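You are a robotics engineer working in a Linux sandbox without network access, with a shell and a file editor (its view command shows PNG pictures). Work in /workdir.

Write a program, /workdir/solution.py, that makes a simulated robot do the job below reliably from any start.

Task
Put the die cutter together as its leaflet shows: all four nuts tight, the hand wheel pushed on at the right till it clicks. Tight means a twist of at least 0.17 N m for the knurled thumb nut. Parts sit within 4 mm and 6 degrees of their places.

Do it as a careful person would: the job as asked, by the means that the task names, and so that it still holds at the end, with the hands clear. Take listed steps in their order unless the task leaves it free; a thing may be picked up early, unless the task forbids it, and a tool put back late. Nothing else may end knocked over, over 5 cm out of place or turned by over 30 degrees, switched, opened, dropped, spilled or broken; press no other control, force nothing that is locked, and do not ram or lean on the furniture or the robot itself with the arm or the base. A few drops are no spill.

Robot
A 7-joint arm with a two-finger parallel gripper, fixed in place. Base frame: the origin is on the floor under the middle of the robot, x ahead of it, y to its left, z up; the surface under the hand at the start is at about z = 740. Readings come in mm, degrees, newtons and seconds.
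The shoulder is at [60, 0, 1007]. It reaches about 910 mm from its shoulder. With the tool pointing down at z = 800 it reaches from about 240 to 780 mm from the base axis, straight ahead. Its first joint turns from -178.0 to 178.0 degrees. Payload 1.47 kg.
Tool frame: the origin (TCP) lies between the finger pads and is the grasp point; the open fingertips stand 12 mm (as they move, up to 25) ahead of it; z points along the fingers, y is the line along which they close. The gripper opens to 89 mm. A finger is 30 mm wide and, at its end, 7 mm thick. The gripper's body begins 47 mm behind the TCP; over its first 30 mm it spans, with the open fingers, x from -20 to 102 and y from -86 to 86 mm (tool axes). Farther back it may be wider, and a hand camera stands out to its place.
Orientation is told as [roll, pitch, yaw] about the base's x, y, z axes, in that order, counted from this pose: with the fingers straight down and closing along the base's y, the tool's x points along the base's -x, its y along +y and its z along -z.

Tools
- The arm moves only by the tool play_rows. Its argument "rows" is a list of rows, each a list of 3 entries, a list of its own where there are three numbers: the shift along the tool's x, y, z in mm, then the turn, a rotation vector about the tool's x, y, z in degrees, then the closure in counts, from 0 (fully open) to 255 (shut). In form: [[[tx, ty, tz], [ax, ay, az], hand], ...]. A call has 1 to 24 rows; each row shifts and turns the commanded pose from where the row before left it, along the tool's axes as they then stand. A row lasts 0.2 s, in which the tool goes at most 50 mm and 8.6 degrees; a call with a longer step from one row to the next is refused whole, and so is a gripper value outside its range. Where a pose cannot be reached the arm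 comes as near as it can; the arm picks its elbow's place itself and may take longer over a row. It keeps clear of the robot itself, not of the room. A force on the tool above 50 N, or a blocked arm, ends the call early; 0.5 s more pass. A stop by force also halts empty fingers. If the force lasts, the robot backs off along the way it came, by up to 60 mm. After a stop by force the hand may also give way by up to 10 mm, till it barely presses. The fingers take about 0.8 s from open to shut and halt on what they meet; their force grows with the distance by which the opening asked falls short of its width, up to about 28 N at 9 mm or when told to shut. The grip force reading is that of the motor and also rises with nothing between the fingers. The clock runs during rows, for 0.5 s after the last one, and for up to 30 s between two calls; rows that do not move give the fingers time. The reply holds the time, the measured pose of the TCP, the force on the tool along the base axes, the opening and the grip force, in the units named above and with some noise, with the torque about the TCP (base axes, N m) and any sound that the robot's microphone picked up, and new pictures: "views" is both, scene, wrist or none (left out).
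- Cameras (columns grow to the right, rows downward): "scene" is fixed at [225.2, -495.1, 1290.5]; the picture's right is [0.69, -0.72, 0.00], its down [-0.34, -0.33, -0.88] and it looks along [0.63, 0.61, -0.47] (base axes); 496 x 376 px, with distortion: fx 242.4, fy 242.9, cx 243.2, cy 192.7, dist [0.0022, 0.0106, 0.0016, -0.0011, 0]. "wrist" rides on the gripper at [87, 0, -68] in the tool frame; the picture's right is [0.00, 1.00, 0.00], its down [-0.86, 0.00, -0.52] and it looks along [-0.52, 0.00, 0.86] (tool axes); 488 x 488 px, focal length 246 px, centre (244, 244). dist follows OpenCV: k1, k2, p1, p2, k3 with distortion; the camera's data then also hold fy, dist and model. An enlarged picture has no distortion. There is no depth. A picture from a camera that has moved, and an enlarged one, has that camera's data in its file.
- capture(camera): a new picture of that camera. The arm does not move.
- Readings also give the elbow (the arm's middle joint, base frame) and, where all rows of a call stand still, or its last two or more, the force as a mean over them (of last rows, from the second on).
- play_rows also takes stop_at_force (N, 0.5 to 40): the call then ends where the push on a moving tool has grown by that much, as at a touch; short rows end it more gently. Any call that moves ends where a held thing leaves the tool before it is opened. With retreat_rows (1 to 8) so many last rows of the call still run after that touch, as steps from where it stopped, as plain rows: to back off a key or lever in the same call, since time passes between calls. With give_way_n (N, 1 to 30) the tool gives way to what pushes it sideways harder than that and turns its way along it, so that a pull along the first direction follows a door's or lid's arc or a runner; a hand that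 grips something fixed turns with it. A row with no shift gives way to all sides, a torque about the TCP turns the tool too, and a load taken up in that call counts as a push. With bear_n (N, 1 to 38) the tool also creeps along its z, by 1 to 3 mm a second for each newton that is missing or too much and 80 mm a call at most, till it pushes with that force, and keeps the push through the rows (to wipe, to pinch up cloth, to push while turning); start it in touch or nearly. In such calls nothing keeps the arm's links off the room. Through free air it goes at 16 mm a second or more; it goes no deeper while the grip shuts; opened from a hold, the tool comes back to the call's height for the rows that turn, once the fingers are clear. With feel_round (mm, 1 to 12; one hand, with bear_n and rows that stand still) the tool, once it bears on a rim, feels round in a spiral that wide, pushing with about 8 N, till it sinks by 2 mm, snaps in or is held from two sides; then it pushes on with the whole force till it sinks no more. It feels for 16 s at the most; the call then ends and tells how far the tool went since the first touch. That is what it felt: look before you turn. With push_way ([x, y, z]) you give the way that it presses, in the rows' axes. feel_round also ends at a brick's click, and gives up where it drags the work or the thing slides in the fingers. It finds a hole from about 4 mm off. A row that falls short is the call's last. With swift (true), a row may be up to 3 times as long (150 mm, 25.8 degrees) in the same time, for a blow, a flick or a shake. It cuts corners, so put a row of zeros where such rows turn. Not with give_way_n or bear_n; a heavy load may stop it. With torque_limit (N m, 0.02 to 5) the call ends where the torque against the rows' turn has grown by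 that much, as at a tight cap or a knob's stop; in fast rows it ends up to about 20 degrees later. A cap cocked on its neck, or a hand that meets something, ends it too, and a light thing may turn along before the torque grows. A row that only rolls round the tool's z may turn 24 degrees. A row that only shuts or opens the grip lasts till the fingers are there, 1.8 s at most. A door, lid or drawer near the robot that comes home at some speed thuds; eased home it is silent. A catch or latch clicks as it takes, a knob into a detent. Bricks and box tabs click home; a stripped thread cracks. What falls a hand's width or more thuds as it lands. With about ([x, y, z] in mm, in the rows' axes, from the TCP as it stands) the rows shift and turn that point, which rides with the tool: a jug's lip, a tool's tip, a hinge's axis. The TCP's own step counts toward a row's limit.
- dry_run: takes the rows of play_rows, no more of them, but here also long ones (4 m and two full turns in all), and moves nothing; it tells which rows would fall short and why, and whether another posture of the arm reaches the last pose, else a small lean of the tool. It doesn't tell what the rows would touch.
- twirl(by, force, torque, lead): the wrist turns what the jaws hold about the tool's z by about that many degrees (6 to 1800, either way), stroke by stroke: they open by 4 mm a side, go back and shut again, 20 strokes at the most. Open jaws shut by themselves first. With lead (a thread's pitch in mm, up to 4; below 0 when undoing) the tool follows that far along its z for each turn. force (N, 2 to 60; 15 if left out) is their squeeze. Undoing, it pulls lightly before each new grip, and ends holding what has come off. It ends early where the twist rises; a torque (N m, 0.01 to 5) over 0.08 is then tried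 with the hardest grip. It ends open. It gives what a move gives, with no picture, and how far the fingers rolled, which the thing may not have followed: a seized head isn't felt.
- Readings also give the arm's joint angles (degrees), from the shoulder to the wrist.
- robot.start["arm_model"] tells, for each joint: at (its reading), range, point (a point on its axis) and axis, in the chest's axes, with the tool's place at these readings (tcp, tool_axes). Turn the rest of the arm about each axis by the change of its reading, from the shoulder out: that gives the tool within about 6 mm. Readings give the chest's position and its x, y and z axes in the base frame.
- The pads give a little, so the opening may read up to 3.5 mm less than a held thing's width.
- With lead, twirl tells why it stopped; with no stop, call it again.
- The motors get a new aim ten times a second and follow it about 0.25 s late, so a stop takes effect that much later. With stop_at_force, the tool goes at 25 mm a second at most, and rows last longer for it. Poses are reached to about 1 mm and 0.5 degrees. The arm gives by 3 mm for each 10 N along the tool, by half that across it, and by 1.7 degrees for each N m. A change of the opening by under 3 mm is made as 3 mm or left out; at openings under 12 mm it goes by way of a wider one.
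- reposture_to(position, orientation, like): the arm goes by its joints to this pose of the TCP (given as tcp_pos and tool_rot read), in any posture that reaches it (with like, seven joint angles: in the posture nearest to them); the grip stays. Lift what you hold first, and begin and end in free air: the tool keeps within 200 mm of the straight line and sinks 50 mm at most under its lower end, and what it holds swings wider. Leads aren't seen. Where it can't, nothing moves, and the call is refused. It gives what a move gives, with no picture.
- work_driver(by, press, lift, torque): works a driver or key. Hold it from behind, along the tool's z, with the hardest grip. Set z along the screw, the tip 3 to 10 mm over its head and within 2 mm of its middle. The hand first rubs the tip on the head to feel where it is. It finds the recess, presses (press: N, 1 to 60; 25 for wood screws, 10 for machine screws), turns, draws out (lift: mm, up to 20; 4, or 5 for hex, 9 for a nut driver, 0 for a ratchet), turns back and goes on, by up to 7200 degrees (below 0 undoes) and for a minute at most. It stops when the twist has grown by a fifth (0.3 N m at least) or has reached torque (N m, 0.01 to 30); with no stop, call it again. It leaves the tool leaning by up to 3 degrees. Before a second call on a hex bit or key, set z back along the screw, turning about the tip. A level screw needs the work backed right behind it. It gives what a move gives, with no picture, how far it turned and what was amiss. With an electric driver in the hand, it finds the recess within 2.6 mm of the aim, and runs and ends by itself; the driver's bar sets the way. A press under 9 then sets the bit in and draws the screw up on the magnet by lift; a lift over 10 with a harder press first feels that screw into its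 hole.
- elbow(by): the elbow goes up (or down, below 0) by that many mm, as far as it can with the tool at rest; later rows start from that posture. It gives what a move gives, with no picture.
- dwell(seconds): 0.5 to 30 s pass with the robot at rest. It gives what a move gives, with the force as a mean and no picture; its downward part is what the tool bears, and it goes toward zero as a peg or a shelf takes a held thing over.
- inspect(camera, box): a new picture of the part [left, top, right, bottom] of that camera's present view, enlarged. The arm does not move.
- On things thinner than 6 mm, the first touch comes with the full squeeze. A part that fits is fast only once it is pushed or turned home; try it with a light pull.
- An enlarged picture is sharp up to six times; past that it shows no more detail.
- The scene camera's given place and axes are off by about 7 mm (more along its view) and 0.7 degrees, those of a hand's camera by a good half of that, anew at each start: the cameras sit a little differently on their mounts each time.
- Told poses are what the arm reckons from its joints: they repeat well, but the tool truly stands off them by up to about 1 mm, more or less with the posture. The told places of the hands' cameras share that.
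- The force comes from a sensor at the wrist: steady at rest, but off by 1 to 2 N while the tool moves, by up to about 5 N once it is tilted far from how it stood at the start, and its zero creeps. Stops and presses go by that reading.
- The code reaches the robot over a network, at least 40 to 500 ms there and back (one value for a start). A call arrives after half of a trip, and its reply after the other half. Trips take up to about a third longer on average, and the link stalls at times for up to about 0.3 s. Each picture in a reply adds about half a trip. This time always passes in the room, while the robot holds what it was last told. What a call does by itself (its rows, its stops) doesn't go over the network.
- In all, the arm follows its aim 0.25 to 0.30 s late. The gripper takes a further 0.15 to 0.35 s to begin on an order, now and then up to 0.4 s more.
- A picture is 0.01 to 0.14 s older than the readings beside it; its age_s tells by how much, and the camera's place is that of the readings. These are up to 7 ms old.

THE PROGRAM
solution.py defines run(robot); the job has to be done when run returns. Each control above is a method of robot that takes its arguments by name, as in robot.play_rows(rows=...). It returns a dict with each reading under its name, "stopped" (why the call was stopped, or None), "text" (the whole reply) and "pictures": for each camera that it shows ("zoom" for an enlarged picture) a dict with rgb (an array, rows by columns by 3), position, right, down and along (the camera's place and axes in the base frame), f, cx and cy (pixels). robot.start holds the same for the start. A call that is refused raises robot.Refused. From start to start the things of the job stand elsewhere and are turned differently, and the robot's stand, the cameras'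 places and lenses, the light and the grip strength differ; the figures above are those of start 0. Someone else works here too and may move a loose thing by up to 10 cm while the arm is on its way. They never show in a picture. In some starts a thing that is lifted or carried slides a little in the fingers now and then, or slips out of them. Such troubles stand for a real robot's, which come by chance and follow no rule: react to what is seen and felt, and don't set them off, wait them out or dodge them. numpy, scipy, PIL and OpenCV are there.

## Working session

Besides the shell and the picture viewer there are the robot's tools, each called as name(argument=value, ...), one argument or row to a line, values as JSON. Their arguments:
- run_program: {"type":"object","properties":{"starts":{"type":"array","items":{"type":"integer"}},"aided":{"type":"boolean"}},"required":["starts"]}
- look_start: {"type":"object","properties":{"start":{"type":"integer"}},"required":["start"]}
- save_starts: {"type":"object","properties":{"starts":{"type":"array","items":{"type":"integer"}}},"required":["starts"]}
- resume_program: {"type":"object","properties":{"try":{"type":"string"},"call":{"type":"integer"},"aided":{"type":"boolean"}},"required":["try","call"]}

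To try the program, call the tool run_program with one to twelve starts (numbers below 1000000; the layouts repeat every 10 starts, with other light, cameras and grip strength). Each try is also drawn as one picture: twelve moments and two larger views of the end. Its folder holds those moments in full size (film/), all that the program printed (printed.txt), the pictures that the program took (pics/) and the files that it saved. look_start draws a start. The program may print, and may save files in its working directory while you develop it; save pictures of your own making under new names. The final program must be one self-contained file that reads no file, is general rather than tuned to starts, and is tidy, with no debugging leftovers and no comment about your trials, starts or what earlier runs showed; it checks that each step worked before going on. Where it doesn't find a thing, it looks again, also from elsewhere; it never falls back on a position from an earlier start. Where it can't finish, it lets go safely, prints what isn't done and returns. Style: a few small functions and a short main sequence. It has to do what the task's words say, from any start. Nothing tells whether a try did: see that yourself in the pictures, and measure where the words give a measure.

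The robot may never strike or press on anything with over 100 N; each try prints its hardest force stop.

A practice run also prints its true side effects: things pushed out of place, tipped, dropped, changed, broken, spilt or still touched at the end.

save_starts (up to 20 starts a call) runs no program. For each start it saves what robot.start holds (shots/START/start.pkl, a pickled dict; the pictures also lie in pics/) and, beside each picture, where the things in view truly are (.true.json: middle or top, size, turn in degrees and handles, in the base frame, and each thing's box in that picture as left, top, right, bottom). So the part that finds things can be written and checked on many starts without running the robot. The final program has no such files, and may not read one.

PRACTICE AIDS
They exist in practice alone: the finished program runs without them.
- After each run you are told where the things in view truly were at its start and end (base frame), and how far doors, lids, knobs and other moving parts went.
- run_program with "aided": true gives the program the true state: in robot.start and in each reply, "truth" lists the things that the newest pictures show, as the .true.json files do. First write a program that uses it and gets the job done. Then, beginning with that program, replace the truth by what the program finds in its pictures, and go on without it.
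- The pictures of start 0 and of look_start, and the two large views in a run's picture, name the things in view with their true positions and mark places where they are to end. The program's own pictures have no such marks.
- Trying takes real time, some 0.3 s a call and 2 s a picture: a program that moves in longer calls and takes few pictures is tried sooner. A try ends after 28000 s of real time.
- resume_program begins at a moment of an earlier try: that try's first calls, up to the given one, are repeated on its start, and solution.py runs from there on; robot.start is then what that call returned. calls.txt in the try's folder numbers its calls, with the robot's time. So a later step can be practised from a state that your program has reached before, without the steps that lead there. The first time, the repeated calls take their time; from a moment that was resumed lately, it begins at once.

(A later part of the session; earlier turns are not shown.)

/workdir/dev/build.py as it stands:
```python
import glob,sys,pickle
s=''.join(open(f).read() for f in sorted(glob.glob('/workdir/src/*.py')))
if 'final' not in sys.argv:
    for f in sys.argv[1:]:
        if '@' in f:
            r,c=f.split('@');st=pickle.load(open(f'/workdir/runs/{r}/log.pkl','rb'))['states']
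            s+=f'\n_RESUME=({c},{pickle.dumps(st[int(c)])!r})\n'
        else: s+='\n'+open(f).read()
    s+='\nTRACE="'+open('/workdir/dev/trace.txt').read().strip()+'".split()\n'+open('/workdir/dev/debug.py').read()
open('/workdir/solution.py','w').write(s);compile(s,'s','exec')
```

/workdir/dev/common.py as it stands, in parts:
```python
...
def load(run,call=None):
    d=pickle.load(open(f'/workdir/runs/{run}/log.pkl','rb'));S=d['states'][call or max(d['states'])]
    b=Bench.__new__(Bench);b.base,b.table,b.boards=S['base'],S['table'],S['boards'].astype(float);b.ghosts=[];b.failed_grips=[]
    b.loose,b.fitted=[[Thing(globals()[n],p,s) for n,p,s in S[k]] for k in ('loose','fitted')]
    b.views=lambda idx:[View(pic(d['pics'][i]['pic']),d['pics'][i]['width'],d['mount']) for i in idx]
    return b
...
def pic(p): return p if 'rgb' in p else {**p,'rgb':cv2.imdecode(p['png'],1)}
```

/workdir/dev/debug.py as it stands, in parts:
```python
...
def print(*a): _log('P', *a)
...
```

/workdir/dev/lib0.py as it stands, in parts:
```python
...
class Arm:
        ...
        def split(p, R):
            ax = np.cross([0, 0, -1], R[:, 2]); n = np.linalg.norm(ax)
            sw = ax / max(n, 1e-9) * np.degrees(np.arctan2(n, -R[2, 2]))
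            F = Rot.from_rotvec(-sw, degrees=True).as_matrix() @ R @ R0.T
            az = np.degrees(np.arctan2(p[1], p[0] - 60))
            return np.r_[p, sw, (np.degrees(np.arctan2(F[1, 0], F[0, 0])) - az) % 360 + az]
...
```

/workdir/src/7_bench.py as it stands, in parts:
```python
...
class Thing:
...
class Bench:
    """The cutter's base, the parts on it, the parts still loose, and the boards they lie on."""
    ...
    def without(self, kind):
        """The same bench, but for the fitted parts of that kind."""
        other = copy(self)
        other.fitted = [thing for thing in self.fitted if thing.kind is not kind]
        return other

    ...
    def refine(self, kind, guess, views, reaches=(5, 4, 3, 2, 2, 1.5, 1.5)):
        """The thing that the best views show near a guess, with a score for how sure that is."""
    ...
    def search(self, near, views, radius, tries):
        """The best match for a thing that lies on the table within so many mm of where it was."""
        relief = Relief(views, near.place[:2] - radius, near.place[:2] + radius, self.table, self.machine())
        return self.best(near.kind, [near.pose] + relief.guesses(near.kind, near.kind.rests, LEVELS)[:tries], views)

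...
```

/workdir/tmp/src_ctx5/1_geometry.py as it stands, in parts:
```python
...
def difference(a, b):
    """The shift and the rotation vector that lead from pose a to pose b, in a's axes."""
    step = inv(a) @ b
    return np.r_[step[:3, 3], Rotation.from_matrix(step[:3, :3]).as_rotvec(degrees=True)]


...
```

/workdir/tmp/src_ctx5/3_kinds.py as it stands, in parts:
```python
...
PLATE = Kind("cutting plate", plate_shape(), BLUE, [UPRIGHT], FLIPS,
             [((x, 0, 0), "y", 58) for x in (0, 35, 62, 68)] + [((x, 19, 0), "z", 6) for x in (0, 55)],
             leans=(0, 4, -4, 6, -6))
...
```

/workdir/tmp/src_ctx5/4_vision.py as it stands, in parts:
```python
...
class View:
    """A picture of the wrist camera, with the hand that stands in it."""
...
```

```bash
cd /workdir && cat dev/debug.py dev/trace.txt dev/short.py dev/inject.py dev/rep.sh dev/lr.sh dev/at.sh; ls runs | tail -30
```

```text
# ======================= practice only
import pickle as _pk, time as _tm, traceback as _tb
import warnings; warnings.simplefilter('ignore')
np.set_printoptions(precision=1, suppress=True, linewidth=200)
_LOG, _PICS, _R, _TRUTH = [], [], [None], [None]
def _p6(T): return np.r_[T[:3, 3], Rotation.from_matrix(T[:3, :3]).as_euler('xyz', degrees=True)]
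def _show(x):
    if isinstance(x, np.ndarray): return str(_p6(x)) if x.shape == (4, 4) else str(x) if x.size < 13 else f'<{x.shape}>'
    if isinstance(x, Thing): return f'{x.kind.name}{_p6(x.pose)}s{x.score:.2f}'
    if isinstance(x, Kind): return x.name
    if isinstance(x, Grip): return f'grip(w{x.width} b{x.bite:.1f} {_p6(x.pose)})'
    if isinstance(x, View): return f'v{x.n}'
    if isinstance(x, (list, tuple)): return '(' + ' '.join(map(_show, x[:16])) + ')'
    if isinstance(x, (float, np.floating)): return f'{x:.2f}'
    if isinstance(x, range): return ''
    if isinstance(x, (Bench, Arm, Shape, Relief)): return ''
    return str(x)
def _log(*a): _LOG.append(' '.join(map(str, a)))
def _trace(owner, name, args=True):
    f = owner[name] if isinstance(owner, dict) else getattr(owner, name)
    def g(*a, **k):
        t = _tm.process_time()
        try: r = f(*a, **k)
        except Trouble as e:
            _log(f'! {name}', 'TROUBLE', e); raise
        _log(f'> {name}', _show(a) if args else '', '=>', _show(r), f'cpu{_tm.process_time() - t:.0f}')
        return r
    owner.__setitem__(name, g) if isinstance(owner, dict) else setattr(owner, name, g)
_vi = View.__init__
def _view(self, picture, width, mount):
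    _vi(self, picture, width, mount); self.n = len(_PICS)
    _PICS.append(dict(pic={**{k: v for k, v in picture.items() if k != 'rgb'}, 'png': cv2.imencode('.jpg', picture['rgb'], [cv2.IMWRITE_JPEG_QUALITY, 98, cv2.IMWRITE_JPEG_SAMPLING_FACTOR, cv2.IMWRITE_JPEG_SAMPLING_FACTOR_444])[1]}, width=width, mount=mount, fits=[], truth=_TRUTH[0])); _log('  view', self.n)
View.__init__ = _view
_fit = fit
def fit(views, shape, guess, spread, *a, **k):
    T = _fit(views, shape, guess, spread, *a, **k)
    name = next((n for n, v in globals().items() if isinstance(v, Kind) and v.shape is shape), 'BASE')
    for v in views:
        if len(_PICS[v.n]['fits']) < 40: _PICS[v.n]['fits'].append((name, T, guess, [w.n for w in views]))
    return T
class _Robot:
    def __init__(s, r): s.r, s.start, s.Refused, s.n = r, r.start, r.Refused, 0
    def __getattr__(s, name):
        def call(**k):
            r = getattr(s.r, name)(**k); s.n += 1; _TRUTH[0] = r.get('truth')
            if 'tcp_pos' in r:
                o = {a: b for a, b in k.items() if a not in ('rows', 'views')}
                snd = [l for l in r['text'].split('\n') if 'sound' in l or 'hear' in l]
                _log(f'  #{s.n + _OFF} t{r["t"]:.0f}', name[:5], len(k.get('rows', ())), o or '', r['tcp_pos'], r['tool_rot'], 'F', r['wrist_force'], 'w', r['width'],
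                     ('STOP ' + r['stopped'][:90]) if r['stopped'] else '', *snd, '| J', [round(j) for j in r['joint angles']])
            if name not in ('play_rows', 'inspect', 'capture', 'reposture_to') or set(k) - {'rows', 'views', 'stop_at_force', 'camera', 'box', 'position', 'orientation', 'like'}: _log('  TEXT', r['text'].replace('\n', ' | '))
            return r
        return call
for _n in TRACE: 
    if _n in globals(): _trace(globals(), _n)
_trace(Bench, 'search'); _trace(Bench, 'make_sure'); _trace(Bench, 'best', False); _trace(Bench, 'search_fallen')
import sys as _sys
_lk = likeness
def likeness(views, kind, pose, *a):
    r = _lk(views, kind, pose, *a); f = _sys._getframe(1)
    if f.f_code.co_name in ('take', 'sits'): _log('> likeness', f.f_code.co_name, kind.name, f'{r:.2f}', _show(difference(f.f_locals['seat'], pose)) if 'seat' in f.f_locals else '')
    return r
if 'see_load' in globals():
    _sl = see_load
    def see_load(arm):
        a = arm.load.pose; r = _sl(arm); _log('> slide', arm.load.kind.name, difference(inv(a), inv(r)), f's{arm.load.score:.2f}', 'grip', arm.now['grasp_force']); return r
def print(*a): _log('P', *a)
_ts = Bench.take_stock
def _stock(self, views):
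    _R[0] = self; _ts(self, views); _log('> stock', *[_show(t) + '\n     ' for t in self.loose])
Bench.take_stock = _stock
_STATES, _N = {}, [None]
def _name(kind): return next(n for n, v in globals().items() if v is kind)
def _snap(b, **more):
    _STATES[_N[0].n + _OFF] = dict(base=b.base, table=b.table, mount=b.arm.mount, offset=b.arm.offset, closure=b.arm.closure, boards=b.boards.astype(np.int16),
        loose=[(_name(t.kind), t.pose, t.score) for t in b.loose], fitted=[(_name(t.kind), t.pose, t.score) for t in b.fitted], **more)
    _log('= state', _N[0].n + _OFF, len(b.fitted))
_lr = look_round
def look_round(bench, last):
    _snap(bench, last=(_name(last.kind), last.pose), first=len(_PICS)); return _lr(bench, last)
_fetch = fetch
def fetch(bench, kind, *a):
    _snap(bench); return _fetch(bench, kind, *a)
_as = assemble
def assemble(bench):
    try: _as(bench)
    finally: _snap(bench)
_OFF = 0
if '_RESUME' in globals():
    _OFF = _RESUME[0]; _S = _pk.loads(_RESUME[1])
    def _init(self):
        arm = self.arm; self.base, self.table, self.boards = _S['base'], _S['table'], _S['boards'].astype(float)
        arm.mount, arm.offset, arm.closure = _S['mount'], _S['offset'], _S['closure']; _R[0] = self
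        self.loose, self.fitted = [[Thing(globals()[n], p, s) for n, p, s in _S[k]] for k in ('loose', 'fitted')]
        self.ghosts = []
        Arm.reposture = _rp
    Bench.survey = _init; _rp = Arm.reposture; Arm.reposture = lambda *a: None
_run = run
def run(robot):
    _N[0] = _Robot(robot)
    try: _run(_N[0])
    except Exception: _log(_tb.format_exc()); _sys.stdout.write(_tb.format_exc()[-120:])
    _log('cpu', _tm.process_time())
    open('log.txt', 'w').write('\n'.join(_LOG) + '\n')
    b = _R[0]
    _pk.dump(dict(pics=_PICS, base=b and b.base, table=b and b.table, mount=b and b.arm.mount, states=_STATES), open('log.pkl', 'wb'))
find_base plan_fitting plan_transfer plan_shove plan_slide take see_load line_up put_down lower_on sink sits twirl tighten push_on locate look_round straighten_plate
# practice only: stop after so many more parts
def assemble(bench):
    for kind, place in STEPS[len(bench.fitted):][:MORE]:
        fit_part(bench, kind, place)
        if kind is NUT:
            place = tighten(bench, place)
        bench.fitted.append(Thing(kind, bench.base @ place))
    straighten_plate(bench)
MORE = 1
# practice only: drops of its own, to exercise the recovery
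import zlib as _zl
_line_up, _DONE, _RNG = line_up, set(), []
def line_up(bench, place, away):
    arm, n = bench.arm, len(bench.fitted)
    if not _RNG: _RNG.append(np.random.default_rng(_zl.crc32(np.ascontiguousarray(arm.robot.start['pictures']['wrist']['rgb']).tobytes()) if arm.robot.start.get('pictures') else 1))
    rng = _RNG[0]
    if n not in _DONE:
        _DONE.add(n)
        if rng.random() < INJECT:
            goal = away @ bench.base @ place @ inv(arm.load.pose)
            height = OVER_STUDS + max(arm.hang(arm.pose), arm.hang(goal))
            a, b = tool_numbers(arm.pose), tool_numbers(goal)
            mode = 'table' if rng.random() < (0.5 if arm.load.kind is NUT else 0.12) else 'machine'
            if mode == 'machine':
                back = max(0, rng.uniform(-25, 95))
                m = b + (a - b) * min(1, back / norm((a - b)[:2]))
                arm.travel(tool_pose((*m[:2], height if back else b[2]), m[3], m[4:]))
            else:
                back, spot = 0, free_spot(bench)
                arm.travel(tool_pose((spot[0] + 40, spot[1], height), 180, (rng.choice([-55, 55]), 0, 0)))
            arm.open_to(min(arm.width + 14, 89))
            name, arm.load = arm.load.kind.name, None
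            raise Trouble(f'INJECTED {mode} {back:.0f} step {n} {name}')
    return _line_up(bench, place, away)
INJECT = 0.33
#!/bin/bash
# rep.sh RUNPREFIX: troubles and how far each start got
for d in /workdir/runs/$1_start*; do echo "== $(basename $d) $(grep '^= state' $d/log.txt | tail -1) $(grep -o 'grip [0-9.]*$' $d/log.txt | head -1)"; awk '/^  #/{c=$1} /^P /{print "  " c, $0} /^[A-Za-z<>_.]*(Trouble|Error)/{print "  END", $0}' $d/log.txt | cut -c1-${2:-140}; done
#!/bin/bash
# lr.sh RUN: troubles, wide searches and plans
awk '/^  #/{c=$1} /^P /{print c, $0} /^> (search_fallen|look_round|plan_transfer|plan_fitting)/{s=$0; sub(/\(.*\) =>/,"=>",s); if ($2=="look_round") {lr=1; sub(/\(v[v0-9 ]*\)/,"",s); print "   ",s} else if ($2=="search_fallen") print "   ",s; else if (lr && s !~ /None cpu/ || lr && $2=="plan_transfer") {print "   ",s; lr=0}} /^> search .* 130 40/{s=$0; sub(/\(.*\) =>/,"=>",s); print "   ",s}' /workdir/runs/$1/log.txt | sed -e 's/  */ /g' -e 's/\[ /[/g' -e 's/Trying again: //' -e 's/\.[0-9]\([] ]\)/\1/g' -e 's/\. / /g' -e 's/\.\]/]/g' | cut -c1-${2:-170}
#!/bin/bash
# at.sh RUN FROM TO [width]: log lines between two calls
awk -v a=$2 -v b=$3 '/^  #/{c=substr($1,2)+0} c>=a && c<=b' /workdir/runs/$1/log.txt | grep -v -E "^  view|TEXT|^> (search|stock)|^      |^  File|^    |^Trace" | sed -e 's/play_ //' -e "s/{'stop_at_force': /sf{/" -e 's/  */ /g' -e 's/, /,/g' -e 's/\[ /[/g' -e 's/ cpu[0-9]*//' -e 's/STOP stopped in/STOP/' | cut -c1-${4:-190}
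025_start43
025_start44
025_start45
025_start46
025_start47
025_start48
025_start49
026_start200
026_start201
026_start202
026_start203
026_start204
026_start205
026_start206
026_start207
026_start208
026_start41
027_start41
028_start209
028_start210
028_start211
028_start212
028_start213
028_start214
028_start215
028_start216
028_start217
028_start218
028_start219
028_start220
```

```bash
cd /workdir && cat > dev/t20.py <<'EOF'
exec(open('/workdir/dev/common.py').read())
import re
rows=[]
for d in sorted(glob.glob('/workdir/runs/02[2-468]_start*')):
    if not os.path.exists(d+'/log.pkl'): continue
    run=os.path.basename(d);D=pickle.load(open(d+'/log.pkl','rb'));L=open(d+'/log.txt').read().split('\n')
    state=None;view=None;score=None
    for k,l in enumerate(L):
        if l.startswith('= state'): state=int(l.split()[2])
        if l.startswith('  view'): view=int(l.split()[1])
        if l.startswith('> locate'):
            m=re.search(r'\]s([0-9.]+)',l.split('=>')[1]);score=float(m.group(1))
        if l.startswith('> likeness take'):
            old=float(l.split()[-1]);S=D['states'][state]
            if not D['pics'][view]['fits']: continue
            name,T,guess,vs=D['pics'][view]['fits'][0];kind=globals()[name]
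            b=Bench.__new__(Bench);b.base,b.table=S['base'],S['table']
            b.loose,b.fitted=[[Thing(globals()[n],p,s) for n,p,s in S[kk]] for kk in ('loose','fitted')]
            if kind is PLATE: b=b.without(PLATE)
            v=View(pic(D['pics'][view]['pic']),D['pics'][view]['width'],D['mount'])
            t=b.refine(kind,guess,[v])
            failed='no longer' in L[k+1]
            rows.append((t.score/score,old/score,failed,run,view,name,norm(difference(guess,t.pose)[:3])))
rows.sort()
print(len(rows))
for r in rows[:45]: print('%.2f old %.2f'%r[:2],*r[2:6],'%.1f'%r[6])
print('failed ones higher up:')
for r in rows[45:]:
    if r[2]: print('%.2f old %.2f'%r[:2],*r[2:6],'%.1f'%r[6])
EOF
python dev/build.py final && time python dev/t20.py
```

```text
830
0.00 old 0.00 True 026_start203 90 CAP 0.1
0.00 old 0.00 True 028_start209 112 NUT 0.0
0.00 old 0.00 True 028_start211 243 NUT 6.5
0.00 old 0.00 True 028_start211 275 NUT 5.8
0.00 old 0.00 True 028_start211 365 NUT 7.5
0.00 old 0.00 True 028_start211 516 NUT 8.2
0.00 old 0.00 True 028_start211 548 NUT 8.6
0.00 old 0.00 True 028_start211 580 NUT 6.9
0.00 old 0.00 True 028_start213 77 CAP 1.3
0.00 old 0.00 True 028_start219 81 CAP 0.6
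0.01 old 0.00 True 028_start211 451 NUT 4.8
0.04 old 0.01 True 023_start112 138 SHORT 3.6
0.26 old 1.33 False 022_start35 204 NUT 1.0
0.33 old 0.68 False 028_start211 481 NUT 2.5
0.36 old 0.67 False 028_start211 491 NUT 1.0
0.40 old 0.63 False 022_start39 258 PLATE 1.0
0.41 old 0.98 False 024_start109 29 SHORT 1.1
0.43 old 0.73 False 028_start213 283 NUT 0.7
0.47 old 0.83 False 023_start108 181 BRIDGE 0.2
0.47 old 0.30 True 026_start203 133 NUT 1.6
0.48 old 0.78 False 028_start211 461 NUT 0.5
0.49 old 0.59 False 023_start110 162 NUT 2.9
0.49 old 0.75 False 026_start207 103 SHORT 2.1
0.49 old 0.75 False 022_start35 28 TALL 0.6
0.50 old 0.93 False 026_start203 143 NUT 2.9
0.50 old 0.53 False 022_start39 188 WHEEL 1.8
0.50 old 0.85 False 026_start205 28 TALL 1.2
0.50 old 0.85 False 026_start200 95 BRIDGE 1.0
0.51 old 0.88 False 028_start219 98 CAP 0.6
0.51 old 0.87 False 028_start215 35 TALL 0.2
0.51 old 0.04 True 028_start211 426 NUT 1.5
0.51 old 0.59 False 022_start39 165 WHEEL 1.6
0.51 old 0.93 False 022_start34 49 PLATE 0.4
0.51 old 0.74 False 026_start207 121 STEEL 0.8
0.52 old 0.83 False 022_start36 142 WHEEL 1.2
0.52 old 0.86 False 026_start207 42 DRIVE 1.5
0.52 old 0.87 False 026_start200 49 PLATE 0.7
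0.52 old 0.86 False 022_start37 74 STEEL 0.3
0.52 old 0.53 False 022_start39 211 WHEEL 2.0
0.52 old 0.91 False 022_start39 101 BRIDGE 0.7
0.52 old 0.89 False 022_start37 49 PLATE 0.6
0.53 old 0.88 False 026_start207 49 PLATE 0.3
0.53 old 0.88 False 026_start205 125 NUT 2.3
0.53 old 0.94 False 028_start217 49 PLATE 0.4
0.53 old 0.85 False 022_start37 42 DRIVE 1.0
failed ones higher up:
0.54 old 0.28 True 028_start212 209 SHORT 2.4
0.54 old 0.27 True 028_start212 171 SHORT 2.8
0.55 old 0.38 True 028_start213 194 CAP 1.5
0.56 old 0.33 True 028_start212 113 SHORT 2.5
0.56 old 0.25 True 028_start212 138 SHORT 2.7
0.56 old 0.31 True 028_start212 151 SHORT 2.5
0.57 old 0.34 True 028_start213 87 CAP 1.8
0.57 old 0.49 True 022_start33 91 BRIDGE 1.2
0.58 old 0.36 True 028_start212 232 SHORT 2.5
0.58 old 0.41 True 028_start213 235 BRIDGE 1.2
0.59 old 0.37 True 028_start212 219 SHORT 2.5
0.60 old 0.45 True 023_start112 110 SHORT 1.0
0.61 old 0.35 True 028_start212 184 SHORT 1.3
0.62 old 0.33 True 028_start212 103 SHORT 2.8
0.62 old 0.40 True 028_start213 139 CAP 1.3
0.63 old 0.31 True 028_start212 161 SHORT 1.5
0.63 old 0.30 True 028_start213 107 CAP 1.5
0.63 old 0.39 True 028_start213 214 CAP 1.4
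0.64 old 0.37 True 028_start213 159 CAP 1.7
0.65 old 0.34 True 028_start213 149 CAP 1.9
0.65 old 0.37 True 028_start213 204 CAP 2.0
0.65 old 0.46 True 028_start213 169 CAP 1.6
0.68 old 0.42 True 028_start213 97 CAP 1.4
real	0m36.727s
user	0m34.613s
sys	0m3.273s
```

```bash
cd /workdir && grep -n "^= state" runs/028_start212/log.txt | head -14; echo; grep -n "^= state" runs/028_start211/log.txt | sed -n 10,24p; dev/rep.sh 028 | sed -n 1,60p
```

```text
101:= state 83 0
157:= state 123 1
201:= state 153 1
202:= state 153 1
299:= state 223 1
300:= state 223 1
373:= state 279 2
429:= state 319 3
484:= state 358 4
525:= state 385 4
526:= state 385 4
594:= state 436 4
595:= state 436 4
645:= state 472 4

645:= state 475 7
725:= state 531 7
726:= state 531 7
799:= state 587 8
854:= state 626 9
952:= state 696 10
1041:= state 756 11
1079:= state 782 11
1080:= state 782 11
1139:= state 826 11
1140:= state 826 11
1186:= state 853 11
1187:= state 853 11
1392:= state 1012 12
1481:= state 1072 13
== 028_start209 = state 929 15 grip 27.9
  #604 P Trying again: the nut is no longer where it was.
== 028_start210 = state 922 15 grip 28.7
  #415 P Trying again: the cap slipped out of the fingers.
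== 028_start211 = state 2340 13 grip 27.7
  #147 P Trying again: the tall block slipped out of the fingers.
  #522 P Trying again: the cap slipped out of the fingers.
  #773 P Trying again: the nut slipped out of the fingers.
  #817 P Trying again: the nut slipped out of the fingers.
  #846 P Trying again: the nut cannot be reached.
  #1175 P Trying again: the nut is no longer where it was.
  #1282 P Trying again: the nut is no longer where it was.
  #1575 P Trying again: the nut is no longer where it was.
  #1776 P Trying again: the nut is no longer where it was.
  #1862 P Trying again: the nut is no longer where it was.
  #1901 P Trying again: the hand did not get down to the nut.
  #1945 P Trying again: the fingers missed the nut.
  #1983 P Trying again: the hand did not get down to the nut.
  #2021 P Trying again: the hand did not get down to the nut.
  #2108 P Trying again: the nut is no longer where it was.
  #2219 P Trying again: the nut is no longer where it was.
  #2330 P Trying again: the nut is no longer where it was.
  #2339 P Giving up: the nut could not be fitted. Not fitted: nut, hand wheel.
== 028_start212 = state 930 4 grip 28.1
  #144 P Trying again: the tall block slipped out of the fingers.
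  #214 P Trying again: the tall block slipped out of the fingers.
  #376 P Trying again: the short block slipped out of the fingers.
  #418 P Trying again: the short block slipped out of the fingers.
  #462 P Trying again: the short block is no longer where it was.
  #498 P Trying again: the short block is no longer where it was.
  #586 P Trying again: the short block is no longer where it was.
  #632 P Trying again: the short block is no longer where it was.
  #668 P Trying again: the short block is no longer where it was.
  #704 P Trying again: the short block is no longer where it was.
  #750 P Trying again: the short block is no longer where it was.
  #838 P Trying again: the short block is no longer where it was.
  #874 P Trying again: the short block is no longer where it was.
  #920 P Trying again: the short block is no longer where it was.
  #929 P Giving up: the short block could not be fitted. Not fitted: short block, short block, steel roller, cap, cap, bridge, nut, nut, nut
== 028_start213 = state 1396 15 grip 26.5
  #376 P Trying again: the cap is no longer where it was.
  #412 P Trying again: the cap is no longer where it was.
  #448 P Trying again: the cap is no longer where it was.
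  #484 P Trying again: the cap is no longer where it was.
  #609 P Trying again: the cap is no longer where it was.
  #645 P Trying again: the cap is no longer where it was.
  #681 P Trying again: the cap is no longer where it was.
  #717 P Trying again: the cap is no longer where it was.
  #803 P Trying again: the cap is no longer where it was.
  #841 P Trying again: the cap is no longer where it was.
  #877 P Trying again: the cap is no longer where it was.
  #981 P Trying again: the bridge is no longer where it was.
== 028_start214 = state 796 15 grip 26.7
== 028_start215 = state 836 15 grip 27.6
== 028_start216 = state 872 15 grip 28.1
  #222 P Trying again: the cutting plate slipped out of the fingers.
== 028_start217 = state 1038 15 grip 28.1
  #337 P Trying again: the short block slipped out of the fingers.
  #491 P Trying again: the cap slipped out of the fingers.
  #572 P Trying again: the cap slipped out of the fingers.
```

```bash
cd /workdir && python dev/build.py dev/short.py 028_start211@826 && dev/at.sh 028_start211 815 850 170 | grep -v '^ #' | head -20
```

```text
! line_up TROUBLE the nut slipped out of the fingers
! lower_on TROUBLE the nut slipped out of the fingers
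P Trying again: the nut slipped out of the fingers.
> likeness sits nut 0.04 [0.8 -0.7 -0.3 -0.1 0.1 -0. ]
> sits ( nut [-27. -41. 128.5 0. 0. 0. ]) => False
= state 826 11
= state 826 11
> best => nut[652.7 -193.5 750.7 -0.9 -2.3 9. ]s0.62
> best => nut[652.7 -193.5 750.7 -0.9 -2.3 9. ]s0.62
> best => nut[653. -193.6 751.7 -5.5 -10.8 9.4]s0.52
> best => nut[651.9 -192.6 758.8 87.3 2.9 -79.1]s0.65
> best => nut[652.1 -192.7 759.7 87. 3.1 -75.9]s0.64
> best => nut[652.2 -193.7 760.2 82.6 21.2 -75.5]s0.64
> make_sure ( nut[652.7 -193.5 750.7 -0.9 -2.3 9. ]s0.62 (v156 v157 v158 v159 v160 v161 v162)) => nut[652.2 -193.7 760.2 82.6 21.2 -75.5]s0.64
> look_round ( nut[574.8 -129.4 913.4 -179.6 -0.1 -34.2]s0.00) => (nut[652.2 -193.7 760.2 82.6 21.2 -75.5]s0.64 (v156 v157 v158 v159 v160 v161 v162))
> locate ( nut) => (nut[652.2 -193.7 760.2 82.6 21.2 -75.5]s0.64 (v156 v157 v158 v159 v160 v161 v162))
> plan_fitting ( nut[652.2 -193.7 760.2 82.6 21.2 -75.5]s0.64 [586.7 -60.5 868.5 -0. -0. 0.1]) => None
> plan_transfer ( nut[652.2 -193.7 760.2 82.6 21.2 -75.5]s0.64 move) => None
> plan_transfer ( nut[652.2 -193.7 760.2 82.6 21.2 -75.5]s0.64 reach) => None
! plan_shove TROUBLE the nut cannot be reached
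```

resume_program(
  try="028_start211",
  call=826,
  aided=true,
)

```text
start 211: the program ran to its end; ended at 1735 s after 69 calls; force stops 0; side effects: none; picture: runs/029_start211/film.png
truly, at the start (base frame, mm): tall bearing block middle [405.0, -161.0, 763.0], turned -78.0 degrees; tall bearing block middle [371.0, 166.0, 763.0], turned 120.0 degrees; short bearing block middle [775.0, -53.0, 758.0], turned -158.0 degrees; short bearing block middle [571.0, 298.0, 766.0], turned 37.0 degrees; bearing cap middle [766.0, 39.0, 746.0], turned 144.0 degrees; bearing cap middle [669.0, 397.0, 752.0], turned 30.0 degrees; cutting plate middle [735.0, 170.0, 759.0], turned -90.0 degrees; top bridge middle [828.0, 307.0, 760.0], turned -21.0 degrees; black drive roller middle [720.0, -219.0, 762.0], turned -6.0 degrees; steel top roller middle [785.0, -219.0, 762.0], turned -6.0 degrees; hand wheel middle [648.0, -214.0, 775.0], turned -79.0 degrees; knurled thumb nut middle [492.0, -33.0, 747.0], turned 43.0 degrees; knurled thumb nut middle [442.0, -232.0, 747.0], turned 128.0 degrees; knurled thumb nut middle [454.0, -310.0, 747.0], turned -55.0 degrees; knurled thumb nut middle [552.0, -286.0, 755.0], turned 152.0 degrees; narrow parts board middle [686.0, -218.0, 745.0], turned -96.0 degrees
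truly, at the end (base frame, mm): tall bearing block middle [615.0, 21.0, 775.0], turned 90.0 degrees; short bearing block middle [615.0, 22.0, 816.0], turned -90.0 degrees; bearing cap middle [615.0, -61.0, 841.0], turned 90.0 degrees; bearing cap middle [615.0, 22.0, 841.0], turned -90.0 degrees; cutting plate middle [615.0, -20.0, 809.0], turned -90.0 degrees; top bridge middle [615.0, -19.0, 860.0], turned 90.0 degrees; black drive roller middle [615.0, -27.0, 792.0], turned 0.0 degrees; steel top roller middle [615.0, -20.0, 829.0], turned 180.0 degrees; hand wheel middle [647.0, -221.0, 775.0], turned -29.0 degrees; knurled thumb nut middle [492.0, -33.0, 747.0], turned 43.0 degrees; knurled thumb nut middle [588.0, -61.0, 859.0], turned 58.0 degrees; knurled thumb nut middle [642.0, 21.0, 859.0], turned 22.0 degrees; knurled thumb nut middle [656.0, -193.0, 759.0], turned -72.0 degrees; narrow parts board middle [684.0, -218.0, 745.0], turned -96.0 degrees; wide parts board middle [675.0, 245.0, 748.0], turned -90.0 degrees
```

```bash
cd /workdir && dev/at.sh 029_start211 826 1000 200 | cut -c1-200 | grep -v "^> best" | head -120
```

```text
 #827 t1446 16 [484.0,-221.7,922.1] [0.1,0.0,103.3] F [-0.1,-0.3,1.1] w 88.8 | J [-16,5,-12,119,1,56,48]
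 #828 t1447 1 [484.3,-221.4,922.4] [0.1,0.0,103.5] F [0.0,-0.2,1.4] w 88.8 | J [-16,5,-12,119,1,56,48]
 #830 t1450 13 [430.6,-188.8,923.1] [0.1,0.0,-166.2] F [0.1,-0.2,1.4] w 88.8 | J [-14,-7,-12,132,-2,55,-39]
 #831 t1451 1 [430.8,-189.0,923.1] [0.1,0.0,-166.4] F [0.2,-0.3,1.4] w 88.8 | J [-14,-7,-12,132,-2,55,-39]
> make_sure ( nut[441. -231.9 750.8 -1. 1.1 9. ]s0.87 (v0 v1)) => nut[441. -232. 750.8 1.4 -1.5 -171. ]s0.88
> locate ( nut) => (nut[441. -232. 750.8 1.4 -1.5 -171. ]s0.88 (v0 v1))
> plan_fitting ( nut[441. -232. 750.8 1.4 -1.5 -171. ]s0.88 [586.7 -60.5 868.5 -0. -0. 0.1]) => (grip(w22.5 b9.5 [0. -0. 20. 180. 0. -0.]) [441. -232. 750.8 0.1 2. 54. ] None)
 #833 t1456 1 [430.8,-189.0,923.1] [0.1,0.0,-166.4] F [0.2,-0.3,1.5] w 36.4 | J [-14,-7,-12,132,-2,55,-39]
 #834 t1457 1 [430.3,-188.6,934.9] [0.1,0.0,-166.4] F [0.1,-0.2,1.2] w 36.4 | J [-14,-8,-12,131,-2,57,-39]
 #835 t1459 6 [442.6,-231.5,934.4] [-0.1,-2.1,-126.0] F [0.1,-0.2,1.4] w 36.4 | J [-14,-2,-16,125,-3,58,-82]
 #836 t1460 3 [443.0,-232.0,821.1] [-0.2,-2.1,-126.2] F [0.2,-0.3,1.5] w 36.4 | J [-15,10,-16,132,1,39,-85]
 #837 t1461 1 [442.9,-231.4,821.3] [-0.1,-2.1,-126.1] F [0.1,-0.4,1.5] w 36.4 | J [-15,10,-16,132,1,39,-85]
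 #839 t1464 13 sf{4} [442.4,-231.7,771.1] [-0.8,-1.3,-126.1] F [0.0,-0.2,1.8] w 36.4 | J [-16,17,-14,133,5,32,-88]
 #840 t1466 1 [442.5,-231.8,771.1] [-0.8,-1.3,-126.1] F [-0.2,-0.4,1.6] w 22.0 | J [-16,17,-14,133,5,32,-88]
 #841 t1467 2 [442.5,-231.8,771.1] [-0.8,-1.3,-126.1] F [0.0,-0.5,1.7] w 22.0 | J [-16,17,-14,133,5,32,-88]
> take ( nut[441. -232. 750.8 1.4 -1.5 -171. ]s0.88 (v0 v1) grip(w22.5 b9.5 [0. -0. 20. 180. 0. -0.]) [441. -232. 750.8 0.1 2. 54. ]) => None
 #842 t1469 7 sf{20} [441.8,-231.0,800.3] [-0.8,-1.3,-126.1] F [0.3,-0.3,1.2] w 22.0 | J [-16,12,-15,132,3,36,-87]
 #843 t1471 6 [441.4,-231.4,913.2] [-0.8,-1.3,-126.1] F [0.3,-0.3,1.3] w 22.0 | J [-15,0,-16,126,-2,55,-84]
 #844 t1475 12 [586.8,-60.6,915.4] [-0.1,0.0,-179.8] F [0.1,-0.4,1.1] w 22.0 | J [0,14,-7,108,2,58,-8]
 #845 t1476 1 [588.0,-60.0,907.1] [-0.1,0.0,-179.8] F [0.2,-0.2,1.3] w 22.0 | J [0,15,-7,108,2,57,-8]
 #846 t1477 1 [587.8,-60.1,907.0] [-0.1,0.0,-179.8] F [0.3,-0.2,1.3] w 22.0 | J [0,15,-7,108,2,57,-8]
> see_load () => [0.6 0. 20.6 180. 0.9 -0. ]
> slide nut [-0.2 -0. -0.7 0. -0.9 -0. ] s0.91 grip 27.9
 #848 t1478 1 [587.8,-60.1,907.0] [-0.1,0.0,-179.8] F [0.2,-0.2,1.2] w 22.0 | J [0,15,-7,108,2,57,-8]
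> line_up ( [-27. -41. 128.5 0. 0. 0. ] [0. 0. 18.2 0. 0. 0. ]) => [586.4 -60.4 889.1 180. 0.9 0. ]
 #850 t1480 2 [586.9,-60.7,895.7] [0.3,-0.7,179.7] F [0.5,-0.3,1.1] w 22.0 | J [0,16,-7,109,2,56,-8]
 #851 t1482 7 sf{4} [588.0,-60.9,889.1] [-0.2,-0.9,-179.8] F [0.8,-0.5,1.7] w 22.0 | J [-1,17,-7,109,2,56,-8]
 #852 t1482 1 sf{6} [588.0,-60.9,889.1] [-0.2,-0.9,-179.8] F [0.9,-0.7,0.8] w 22.0 | J [-1,17,-7,109,2,56,-8]
> sink ( [586.4 -60.4 889.1 180. 0.9 0. ]) => True
 #853 t1484 1 [588.0,-60.8,889.2] [0.1,-1.3,-179.8] F [0.4,-0.1,1.6] w 29.2 | J [0,17,-7,108,2,56,-8]
 #854 t1485 2 [588.0,-60.8,889.1] [0.1,-1.3,-179.8] F [0.4,-0.2,1.6] w 29.2 | J [0,17,-7,108,2,56,-8]
 #855 t1486 5 [587.1,-60.7,929.4] [0.1,-1.3,-179.8] F [0.3,-0.5,1.5] w 29.2 | J [0,14,-7,105,2,62,-8]
> lower_on ( [-27. -41. 128.5 0. 0. 0. ]) => None
 #856 t1487 1 [587.3,-60.9,935.5] [0.1,-1.2,-179.8] F [0.6,-0.2,1.4] w 29.2 | J [0,14,-7,104,2,63,-8]
 #857 t1489 7 [623.0,-32.3,934.9] [-0.1,-0.1,128.3] F [-0.1,-0.2,1.7] w 29.2 | J [6,20,-11,97,4,64,46]
 #858 t1490 1 [623.4,-33.5,922.5] [-0.1,0.2,128.4] F [0.1,-0.9,1.4] w 29.2 | J [6,20,-11,98,4,61,45]
 #859 t1492 1 [623.2,-33.0,922.5] [0.0,0.4,128.5] F [0.1,-0.5,1.6] w 88.8 | J [6,20,-11,99,4,61,46]
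 #860 t1493 1 [623.2,-33.0,922.5] [0.0,0.4,128.5] F [0.2,-0.5,1.6] w 88.8 | J [6,20,-11,99,4,61,46]
 #862 t1496 12 [560.1,-25.5,922.4] [-0.4,0.2,-141.5] F [0.2,-0.2,1.6] w 88.8 | J [-2,8,-2,114,1,57,-42]
 #863 t1497 1 [560.3,-25.7,922.3] [-0.4,0.1,-141.7] F [0.3,-0.3,1.5] w 88.8 | J [-2,9,-2,114,1,58,-42]
> likeness sits nut 0.89 [0.1 -0.1 -0.4 0.1 -0.4 0. ]
> sits ( nut [-27. -41. 128.5 0. 0. 0. ]) => True
 #865 t1498 1 [560.3,-25.6,922.2] [-0.4,0.1,-141.7] F [0.4,-0.3,1.4] w 34.4 | J [-2,9,-2,114,1,58,-42]
 #866 t1499 1 [559.7,-25.6,933.9] [-0.4,0.1,-141.7] F [0.3,-0.3,1.4] w 34.4 | J [-2,8,-2,113,1,59,-42]
 #867 t1501 6 [588.1,-60.7,935.5] [0.1,0.1,-179.7] F [0.3,-0.5,1.5] w 34.4 | J [-1,13,-6,106,1,61,-8]
 #868 t1502 1 [587.5,-60.9,910.5] [0.1,0.1,179.8] F [0.2,-0.5,1.5] w 34.4 | J [-1,15,-6,108,2,57,-8]
 #869 t1504 5 [588.4,-60.7,886.3] [0.1,0.1,179.8] F [0.2,-0.5,1.5] w 34.4 | J [-1,16,-6,110,2,54,-8]
 #870 t1567 twirl 0 {'by': 1800,'torque': 0.2,'force': 15,'lead': 1} [587.9,-61.0,883.4] [0.6,-0.1,9.3] F [0.3,-0.6,1.5] w 34.0 | J [16,18,-25,110,10,54,157]
> twirl ( 1800 0.20) => False
 #871 t1568 1 [588.0,-60.9,883.5] [-0.1,0.1,9.4] F [0.4,-0.2,1.3] w 34.0 | J [16,18,-25,110,9,54,158]
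 #872 t1628 twirl 0 {'by': 1800,'torque': 0.2,'force': 15,'lead': 1} [587.9,-60.9,881.0] [0.4,0.6,9.1] F [0.4,0.0,1.3] w 34.0 | J [16,19,-25,109,10,55,157]
> twirl ( 1800 0.20) => False
 #873 t1629 1 [588.0,-61.0,882.3] [0.2,-0.1,9.1] F [0.3,-0.2,1.4] w 34.0 | J [16,18,-25,110,10,54,158]
 #874 t1662 twirl 0 {'by': 1800,'torque': 0.2,'force': 15,'lead': 1} [588.1,-60.9,881.9] [0.2,0.2,163.6] F [0.3,0.0,1.3] w 33.2 STOP the twist at the wrist rose to the torque asked for | J [-2,17,-5,1
> twirl ( 1800 0.20) => True
 #875 t1687 twirl 0 {'by': 90,'torque': 0.28,'force': 15} [587.7,-60.9,881.8] [0.0,0.2,62.2] F [0.1,0.1,1.4] w 34.4 | J [10,18,-18,110,6,53,107]
> twirl ( 90 0.28) => False
 #876 t1698 twirl 0 {'by': 60,'torque': 0.2,'force': 15} [587.9,-60.5,881.7] [0.0,0.2,57.5] F [0.1,0.1,1.3] w 34.0 STOP the twist at the wrist rose to the torque asked for | J [10,18,-18,110,7,54,112]
> twirl ( 60 0.20) => True
 #877 t1699 2 [587.3,-60.5,934.2] [0.0,0.2,57.5] F [0.2,-0.1,1.0] w 34.0 | J [11,14,-19,106,5,61,113]
 #878 t1702 10 [623.6,-32.4,934.4] [0.1,0.2,128.5] F [0.0,0.0,1.1] w 34.0 | J [4,20,-9,97,3,63,46]
 #879 t1703 1 [622.8,-32.9,922.2] [0.0,-0.3,128.4] F [0.4,0.1,1.2] w 34.0 | J [4,20,-9,98,4,62,46]
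 #880 t1704 1 [622.6,-32.9,922.0] [0.0,-0.3,128.4] F [0.2,0.2,1.3] w 88.8 | J [4,20,-9,98,4,62,46]
 #881 t1705 1 [622.6,-32.9,922.0] [0.0,-0.3,128.4] F [0.2,0.2,1.1] w 88.8 | J [4,20,-9,98,4,62,46]
 #883 t1709 13 [560.0,-25.8,922.1] [-0.1,0.1,-141.4] F [0.4,0.1,1.2] w 88.8 | J [-4,8,1,114,0,57,-42]
 #884 t1710 1 [560.4,-25.9,922.4] [-0.1,0.1,-141.6] F [0.4,0.0,1.4] w 88.8 | J [-4,8,0,114,0,57,-41]
> likeness sits nut 0.88 [-0. 0.1 0.5 0.3 -0.3 0. ]
> sits ( nut [-27. -41. 121.5 0. 0. 0. ]) => True
> tighten ( [-27. -41. 128.5 0. 0. 0. ]) => [-27. -41. 121.5 0. 0. 0. ]
 #886 t1714 18 [659.8,-21.3,922.7] [-0.1,0.2,88.2] F [0.2,0.1,1.2] w 88.8 | J [9,28,-14,88,7,65,86]
 #887 t1715 1 [659.8,-21.4,922.4] [-0.1,0.2,88.1] F [0.4,0.2,1.1] w 88.8 | J [9,28,-14,88,7,65,86]
 #889 t1718 12 [615.9,25.5,921.9] [0.0,0.2,178.0] F [0.1,0.1,1.2] w 88.8 | J [2,18,0,101,0,60,5]
 #890 t1719 1 [616.2,25.3,922.3] [0.0,0.2,177.8] F [0.1,0.2,1.3] w 88.8 | J [2,18,0,101,0,61,5]
 #892 t1722 13 [569.6,-18.5,922.5] [0.1,0.1,-91.8] F [0.3,0.3,1.4] w 88.8 | J [-10,10,8,112,-2,58,-89]
 #893 t1723 1 [569.6,-18.1,922.0] [0.0,0.0,-91.7] F [0.2,0.0,1.3] w 88.8 | J [-9,10,8,112,-2,58,-89]
> straighten_plate () => None
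= state 894 12
 #895 t1735 12 [410.7,-0.1,1000.1] [0.1,0.0,179.9] F [0.0,0.1,1.1] w 88.4 | J [-12,-25,10,135,5,70,-4]
cpu 13.979141197
```

```bash
cd /workdir && python - <<'EOF'
s=open('dev/debug.py').read()
s=s.replace("        self.ghosts = []\n","        self.ghosts = []\n        if 'last' in _S: self.loose.insert(0, Thing(globals()[_S['last'][0]], _S['last'][1], 0))\n")
open('dev/debug.py','w').write(s)
EOF
python dev/build.py dev/short.py 028_start211@826
```

```text
(no output)
```

resume_program(
  try="028_start211",
  call=826,
  aided=true,
)

```text
start 211: the program ran to its end; ended at 1958 s after 157 calls; force stops 0; side effects: none; picture: runs/030_start211/film.png
truly, at the start (base frame, mm): tall bearing block middle [405.0, -161.0, 763.0], turned -78.0 degrees; tall bearing block middle [371.0, 166.0, 763.0], turned 120.0 degrees; short bearing block middle [775.0, -53.0, 758.0], turned -158.0 degrees; short bearing block middle [571.0, 298.0, 766.0], turned 37.0 degrees; bearing cap middle [766.0, 39.0, 746.0], turned 144.0 degrees; bearing cap middle [669.0, 397.0, 752.0], turned 30.0 degrees; cutting plate middle [735.0, 170.0, 759.0], turned -90.0 degrees; top bridge middle [828.0, 307.0, 760.0], turned -21.0 degrees; black drive roller middle [720.0, -219.0, 762.0], turned -6.0 degrees; steel top roller middle [785.0, -219.0, 762.0], turned -6.0 degrees; hand wheel middle [648.0, -214.0, 775.0], turned -79.0 degrees; knurled thumb nut middle [492.0, -33.0, 747.0], turned 43.0 degrees; knurled thumb nut middle [442.0, -232.0, 747.0], turned 128.0 degrees; knurled thumb nut middle [454.0, -310.0, 747.0], turned -55.0 degrees; knurled thumb nut middle [552.0, -286.0, 755.0], turned 152.0 degrees; narrow parts board middle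 [686.0, -218.0, 745.0], turned -96.0 degrees
truly, at the end (base frame, mm): tall bearing block middle [615.0, 21.0, 775.0], turned 90.0 degrees; short bearing block middle [615.0, 22.0, 816.0], turned -90.0 degrees; bearing cap middle [615.0, 22.0, 841.0], turned -90.0 degrees; cutting plate middle [615.0, -20.0, 809.0], turned -90.0 degrees; top bridge middle [615.0, -19.0, 860.0], turned 90.0 degrees; black drive roller middle [615.0, -27.0, 792.0], turned 0.0 degrees; steel top roller middle [615.0, -20.0, 829.0], turned 180.0 degrees; hand wheel middle [390.0, 104.0, 767.0], turned -10.0 degrees; knurled thumb nut middle [492.0, -33.0, 747.0], turned 43.0 degrees; knurled thumb nut middle [442.0, -232.0, 747.0], turned 128.0 degrees; knurled thumb nut middle [642.0, 21.0, 859.0], turned 22.0 degrees; knurled thumb nut middle [588.0, -61.0, 859.0], turned -122.0 degrees; narrow parts board middle [684.0, -218.0, 745.0], turned -96.0 degrees; wide parts board middle [675.0, 245.0, 748.0], turned -90.0 degrees
```

```bash
cd /workdir && dev/at.sh 030_start211 826 1000 200 | cut -c1-200 | grep -v -E "^> best|^ #" | head -60
```

```text
> make_sure ( nut[652.3 -193.5 750.9 -2.6 -1. 9. ]s0.63 (v0 v1 v2 v3 v4 v5 v6)) => nut[652.1 -192.7 758.9 -87.1 45.2 106.1]s0.61
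> look_round ( nut[574.8 -129.4 913.4 -179.6 -0.1 -34.2]s0.00) => (nut[652.1 -192.7 758.9 -87.1 45.2 106.1]s0.61 (v0 v1 v2 v3 v4 v5 v6))
> locate ( nut) => (nut[652.1 -192.7 758.9 -87.1 45.2 106.1]s0.61 (v0 v1 v2 v3 v4 v5 v6))
> plan_fitting ( nut[652.1 -192.7 758.9 -87.1 45.2 106.1]s0.61 [586.7 -60.5 868.5 -0. -0. 0.1]) => None
> plan_transfer ( nut[652.1 -192.7 758.9 -87.1 45.2 106.1]s0.61 reach) => None
> plan_transfer ( nut[652.1 -192.7 758.9 -87.1 45.2 106.1]s0.61) => None
> plan_shove ( nut[652.1 -192.7 758.9 -87.1 45.2 106.1]s0.61) => None
> make_sure ( hand wheel[645.6 -212.4 774.4 -3. -0. -0.4]s0.64 (v7 v8)) => hand wheel[645.4 -212.7 774.1 -3.7 1. -1.6]s0.70
> locate ( hand wheel) => (hand wheel[645.4 -212.7 774.1 -3.7 1. -1.6]s0.70 (v7 v8))
> plan_transfer ( hand wheel[645.4 -212.7 774.1 -3.7 1. -1.6]s0.70) => (grip(w54 b11.8 [-0. -7. 14. 180. 0. -90.]) [645.4 -212.7 774.1 -3.7 1. -1.6] [390. 110. 767. 0. 0. 18.4])
> take ( hand wheel[645.4 -212.7 774.1 -3.7 1. -1.6]s0.70 (v7 v8) grip(w54 b11.8 [-0. -7. 14. 180. 0. -90.]) [645.4 -212.7 774.1 -3.7 1. -1.6]) => None
> see_load () => [-8.7 0. 14.5 -179.2 -0. -90. ]
> slide hand wheel [1.5 -0. -0.6 -0. 0.8 -0. ] s0.83 grip 27.5
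> put_down ( [390. 110. 767. 0. 0. 18.4]) => None
> make_sure ( nut[652.5 -192.8 761. -83.6 44.9 111. ]s0.71 (v11 v12)) => nut[652.7 -193. 761.5 -83.3 44.8 112.3]s0.73
> locate ( nut) => (nut[652.7 -193. 761.5 -83.3 44.8 112.3]s0.73 (v11 v12))
> plan_fitting ( nut[652.7 -193. 761.5 -83.3 44.8 112.3]s0.73 [586.7 -60.5 868.5 -0. -0. 0.1]) => None
> plan_transfer ( nut[652.7 -193. 761.5 -83.3 44.8 112.3]s0.73) => (grip(w22.5 b4.4 [18.5 -0. 18.1 180. 30. -0. ]) [652.7 -193. 761.5 0.4 -85.2 17.1] [390. 290. 752. 0. 0. 41.3])
> take ( nut[652.7 -193. 761.5 -83.3 44.8 112.3]s0.73 (v11 v12) grip(w22.5 b4.4 [18.5 -0. 18.1 180. 30. -0. ]) [652.7 -193. 761.5 0.4 -85.2 17.1]) => None
> see_load () => [-7.5 0.1 24.1 -180. 31.6 0. ]
> slide nut [1.2 -0.1 1. -0. -1.6 0. ] s0.89 grip 27.5
> put_down ( [390. 290. 752. 0. 0. 41.3]) => None
> make_sure ( nut[388.1 289.2 751.2 0.9 1.6 41.3]s0.93 (v15 v16)) => nut[388.1 289.1 751.1 0.9 2.3 41.3]s0.93
> locate ( nut) => (nut[388.1 289.1 751.1 0.9 2.3 41.3]s0.93 (v15 v16))
> plan_fitting ( nut[388.1 289.1 751.1 0.9 2.3 41.3]s0.93 [586.7 -60.5 868.5 -0. -0. 0.1]) => (grip(w22.5 b9.5 [0. -0. 20. 180. 0. -0.]) [388.1 289.1 751.1 0.2 2.4 26.3] None)
> take ( nut[388.1 289.1 751.1 0.9 2.3 41.3]s0.93 (v15 v16) grip(w22.5 b9.5 [0. -0. 20. 180. 0. -0.]) [388.1 289.1 751.1 0.2 2.4 26.3]) => None
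> see_load () => [0.1 0. 19.8 -180. 0.3 0. ]
> slide nut [0. -0. 0.1 -0. -0.3 0. ] s0.92 grip 28.2
> line_up ( [-27. -41. 128.5 0. 0. 0. ] [0. 0. 18.2 0. 0. 0. ]) => [586.7 -60. 888.3 180. 0.3 0. ]
> sink ( [586.7 -60. 888.3 180. 0.3 0. ]) => True
> lower_on ( [-27. -41. 128.5 0. 0. 0. ]) => None
> likeness sits nut 0.88 [-0.2 -0.2 -0.8 0. -0.3 0. ]
> sits ( nut [-27. -41. 128.5 0. 0. 0. ]) => True
> twirl ( 1800 0.20) => False
> twirl ( 1800 0.20) => False
> twirl ( 1800 0.20) => True
> twirl ( 90 0.28) => True
> twirl ( 60 0.20) => True
> likeness sits nut 0.90 [-0. -0.1 0.7 0.3 -0.5 0. ]
> sits ( nut [-27. -41. 121.5 0. 0. 0. ]) => True
> tighten ( [-27. -41. 128.5 0. 0. 0. ]) => [-27. -41. 121.5 0. 0. 0. ]
> straighten_plate () => None
= state 980 12
cpu 291.069830865
```

```bash
cd /workdir && python dev/build.py 030_start211@980
```

```text
(no output)
```

resume_program(
  try="030_start211",
  call=980,
  aided=true,
)

```text
start 211: the program ran to its end; ended at 2557 s after 223 calls; force stops 0; side effects: none; picture: runs/031_start211/film.png
truly, at the start (base frame, mm): tall bearing block middle [405.0, -161.0, 763.0], turned -78.0 degrees; tall bearing block middle [371.0, 166.0, 763.0], turned 120.0 degrees; short bearing block middle [775.0, -53.0, 758.0], turned -158.0 degrees; short bearing block middle [571.0, 298.0, 766.0], turned 37.0 degrees; bearing cap middle [766.0, 39.0, 746.0], turned 144.0 degrees; bearing cap middle [669.0, 397.0, 752.0], turned 30.0 degrees; cutting plate middle [735.0, 170.0, 759.0], turned -90.0 degrees; top bridge middle [828.0, 307.0, 760.0], turned -21.0 degrees; black drive roller middle [720.0, -219.0, 762.0], turned -6.0 degrees; steel top roller middle [785.0, -219.0, 762.0], turned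 -6.0 degrees; hand wheel middle [648.0, -214.0, 775.0], turned -79.0 degrees; knurled thumb nut middle [492.0, -33.0, 747.0], turned 43.0 degrees; knurled thumb nut middle [442.0, -232.0, 747.0], turned 128.0 degrees; knurled thumb nut middle [454.0, -310.0, 747.0], turned -55.0 degrees; knurled thumb nut middle [552.0, -286.0, 755.0], turned 152.0 degrees; narrow parts board middle [686.0, -218.0, 745.0], turned -96.0 degrees
truly, at the end (base frame, mm): tall bearing block middle [615.0, 21.0, 775.0], turned 90.0 degrees; short bearing block middle [615.0, 22.0, 816.0], turned -90.0 degrees; bearing cap middle [615.0, 22.0, 841.0], turned -90.0 degrees; cutting plate middle [615.0, -20.0, 809.0], turned -89.0 degrees; top bridge middle [615.0, -19.0, 860.0], turned 90.0 degrees; black drive roller middle [615.0, -25.0, 792.0], turned 0.0 degrees; steel top roller middle [615.0, -20.0, 829.0], turned 180.0 degrees; knurled thumb nut middle [588.0, 21.0, 859.0], turned 175.0 degrees; knurled thumb nut middle [642.0, -61.0, 859.0], turned -143.0 degrees; knurled thumb nut middle [642.0, 21.0, 859.0], turned 22.0 degrees; knurled thumb nut middle [471.0, 117.0, 747.0], turned 70.0 degrees; narrow parts board middle [684.0, -218.0, 745.0], turned -96.0 degrees; wide parts board middle [675.0, 245.0, 748.0], turned -90.0 degrees
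```

```bash
cd /workdir && dev/rep.sh 031; python dev/build.py 028_start212@436
```

```text
== 031_start211 = state 1202 15 grip 27.7
  #1062 P Trying again: the nut slipped out of the fingers.
```

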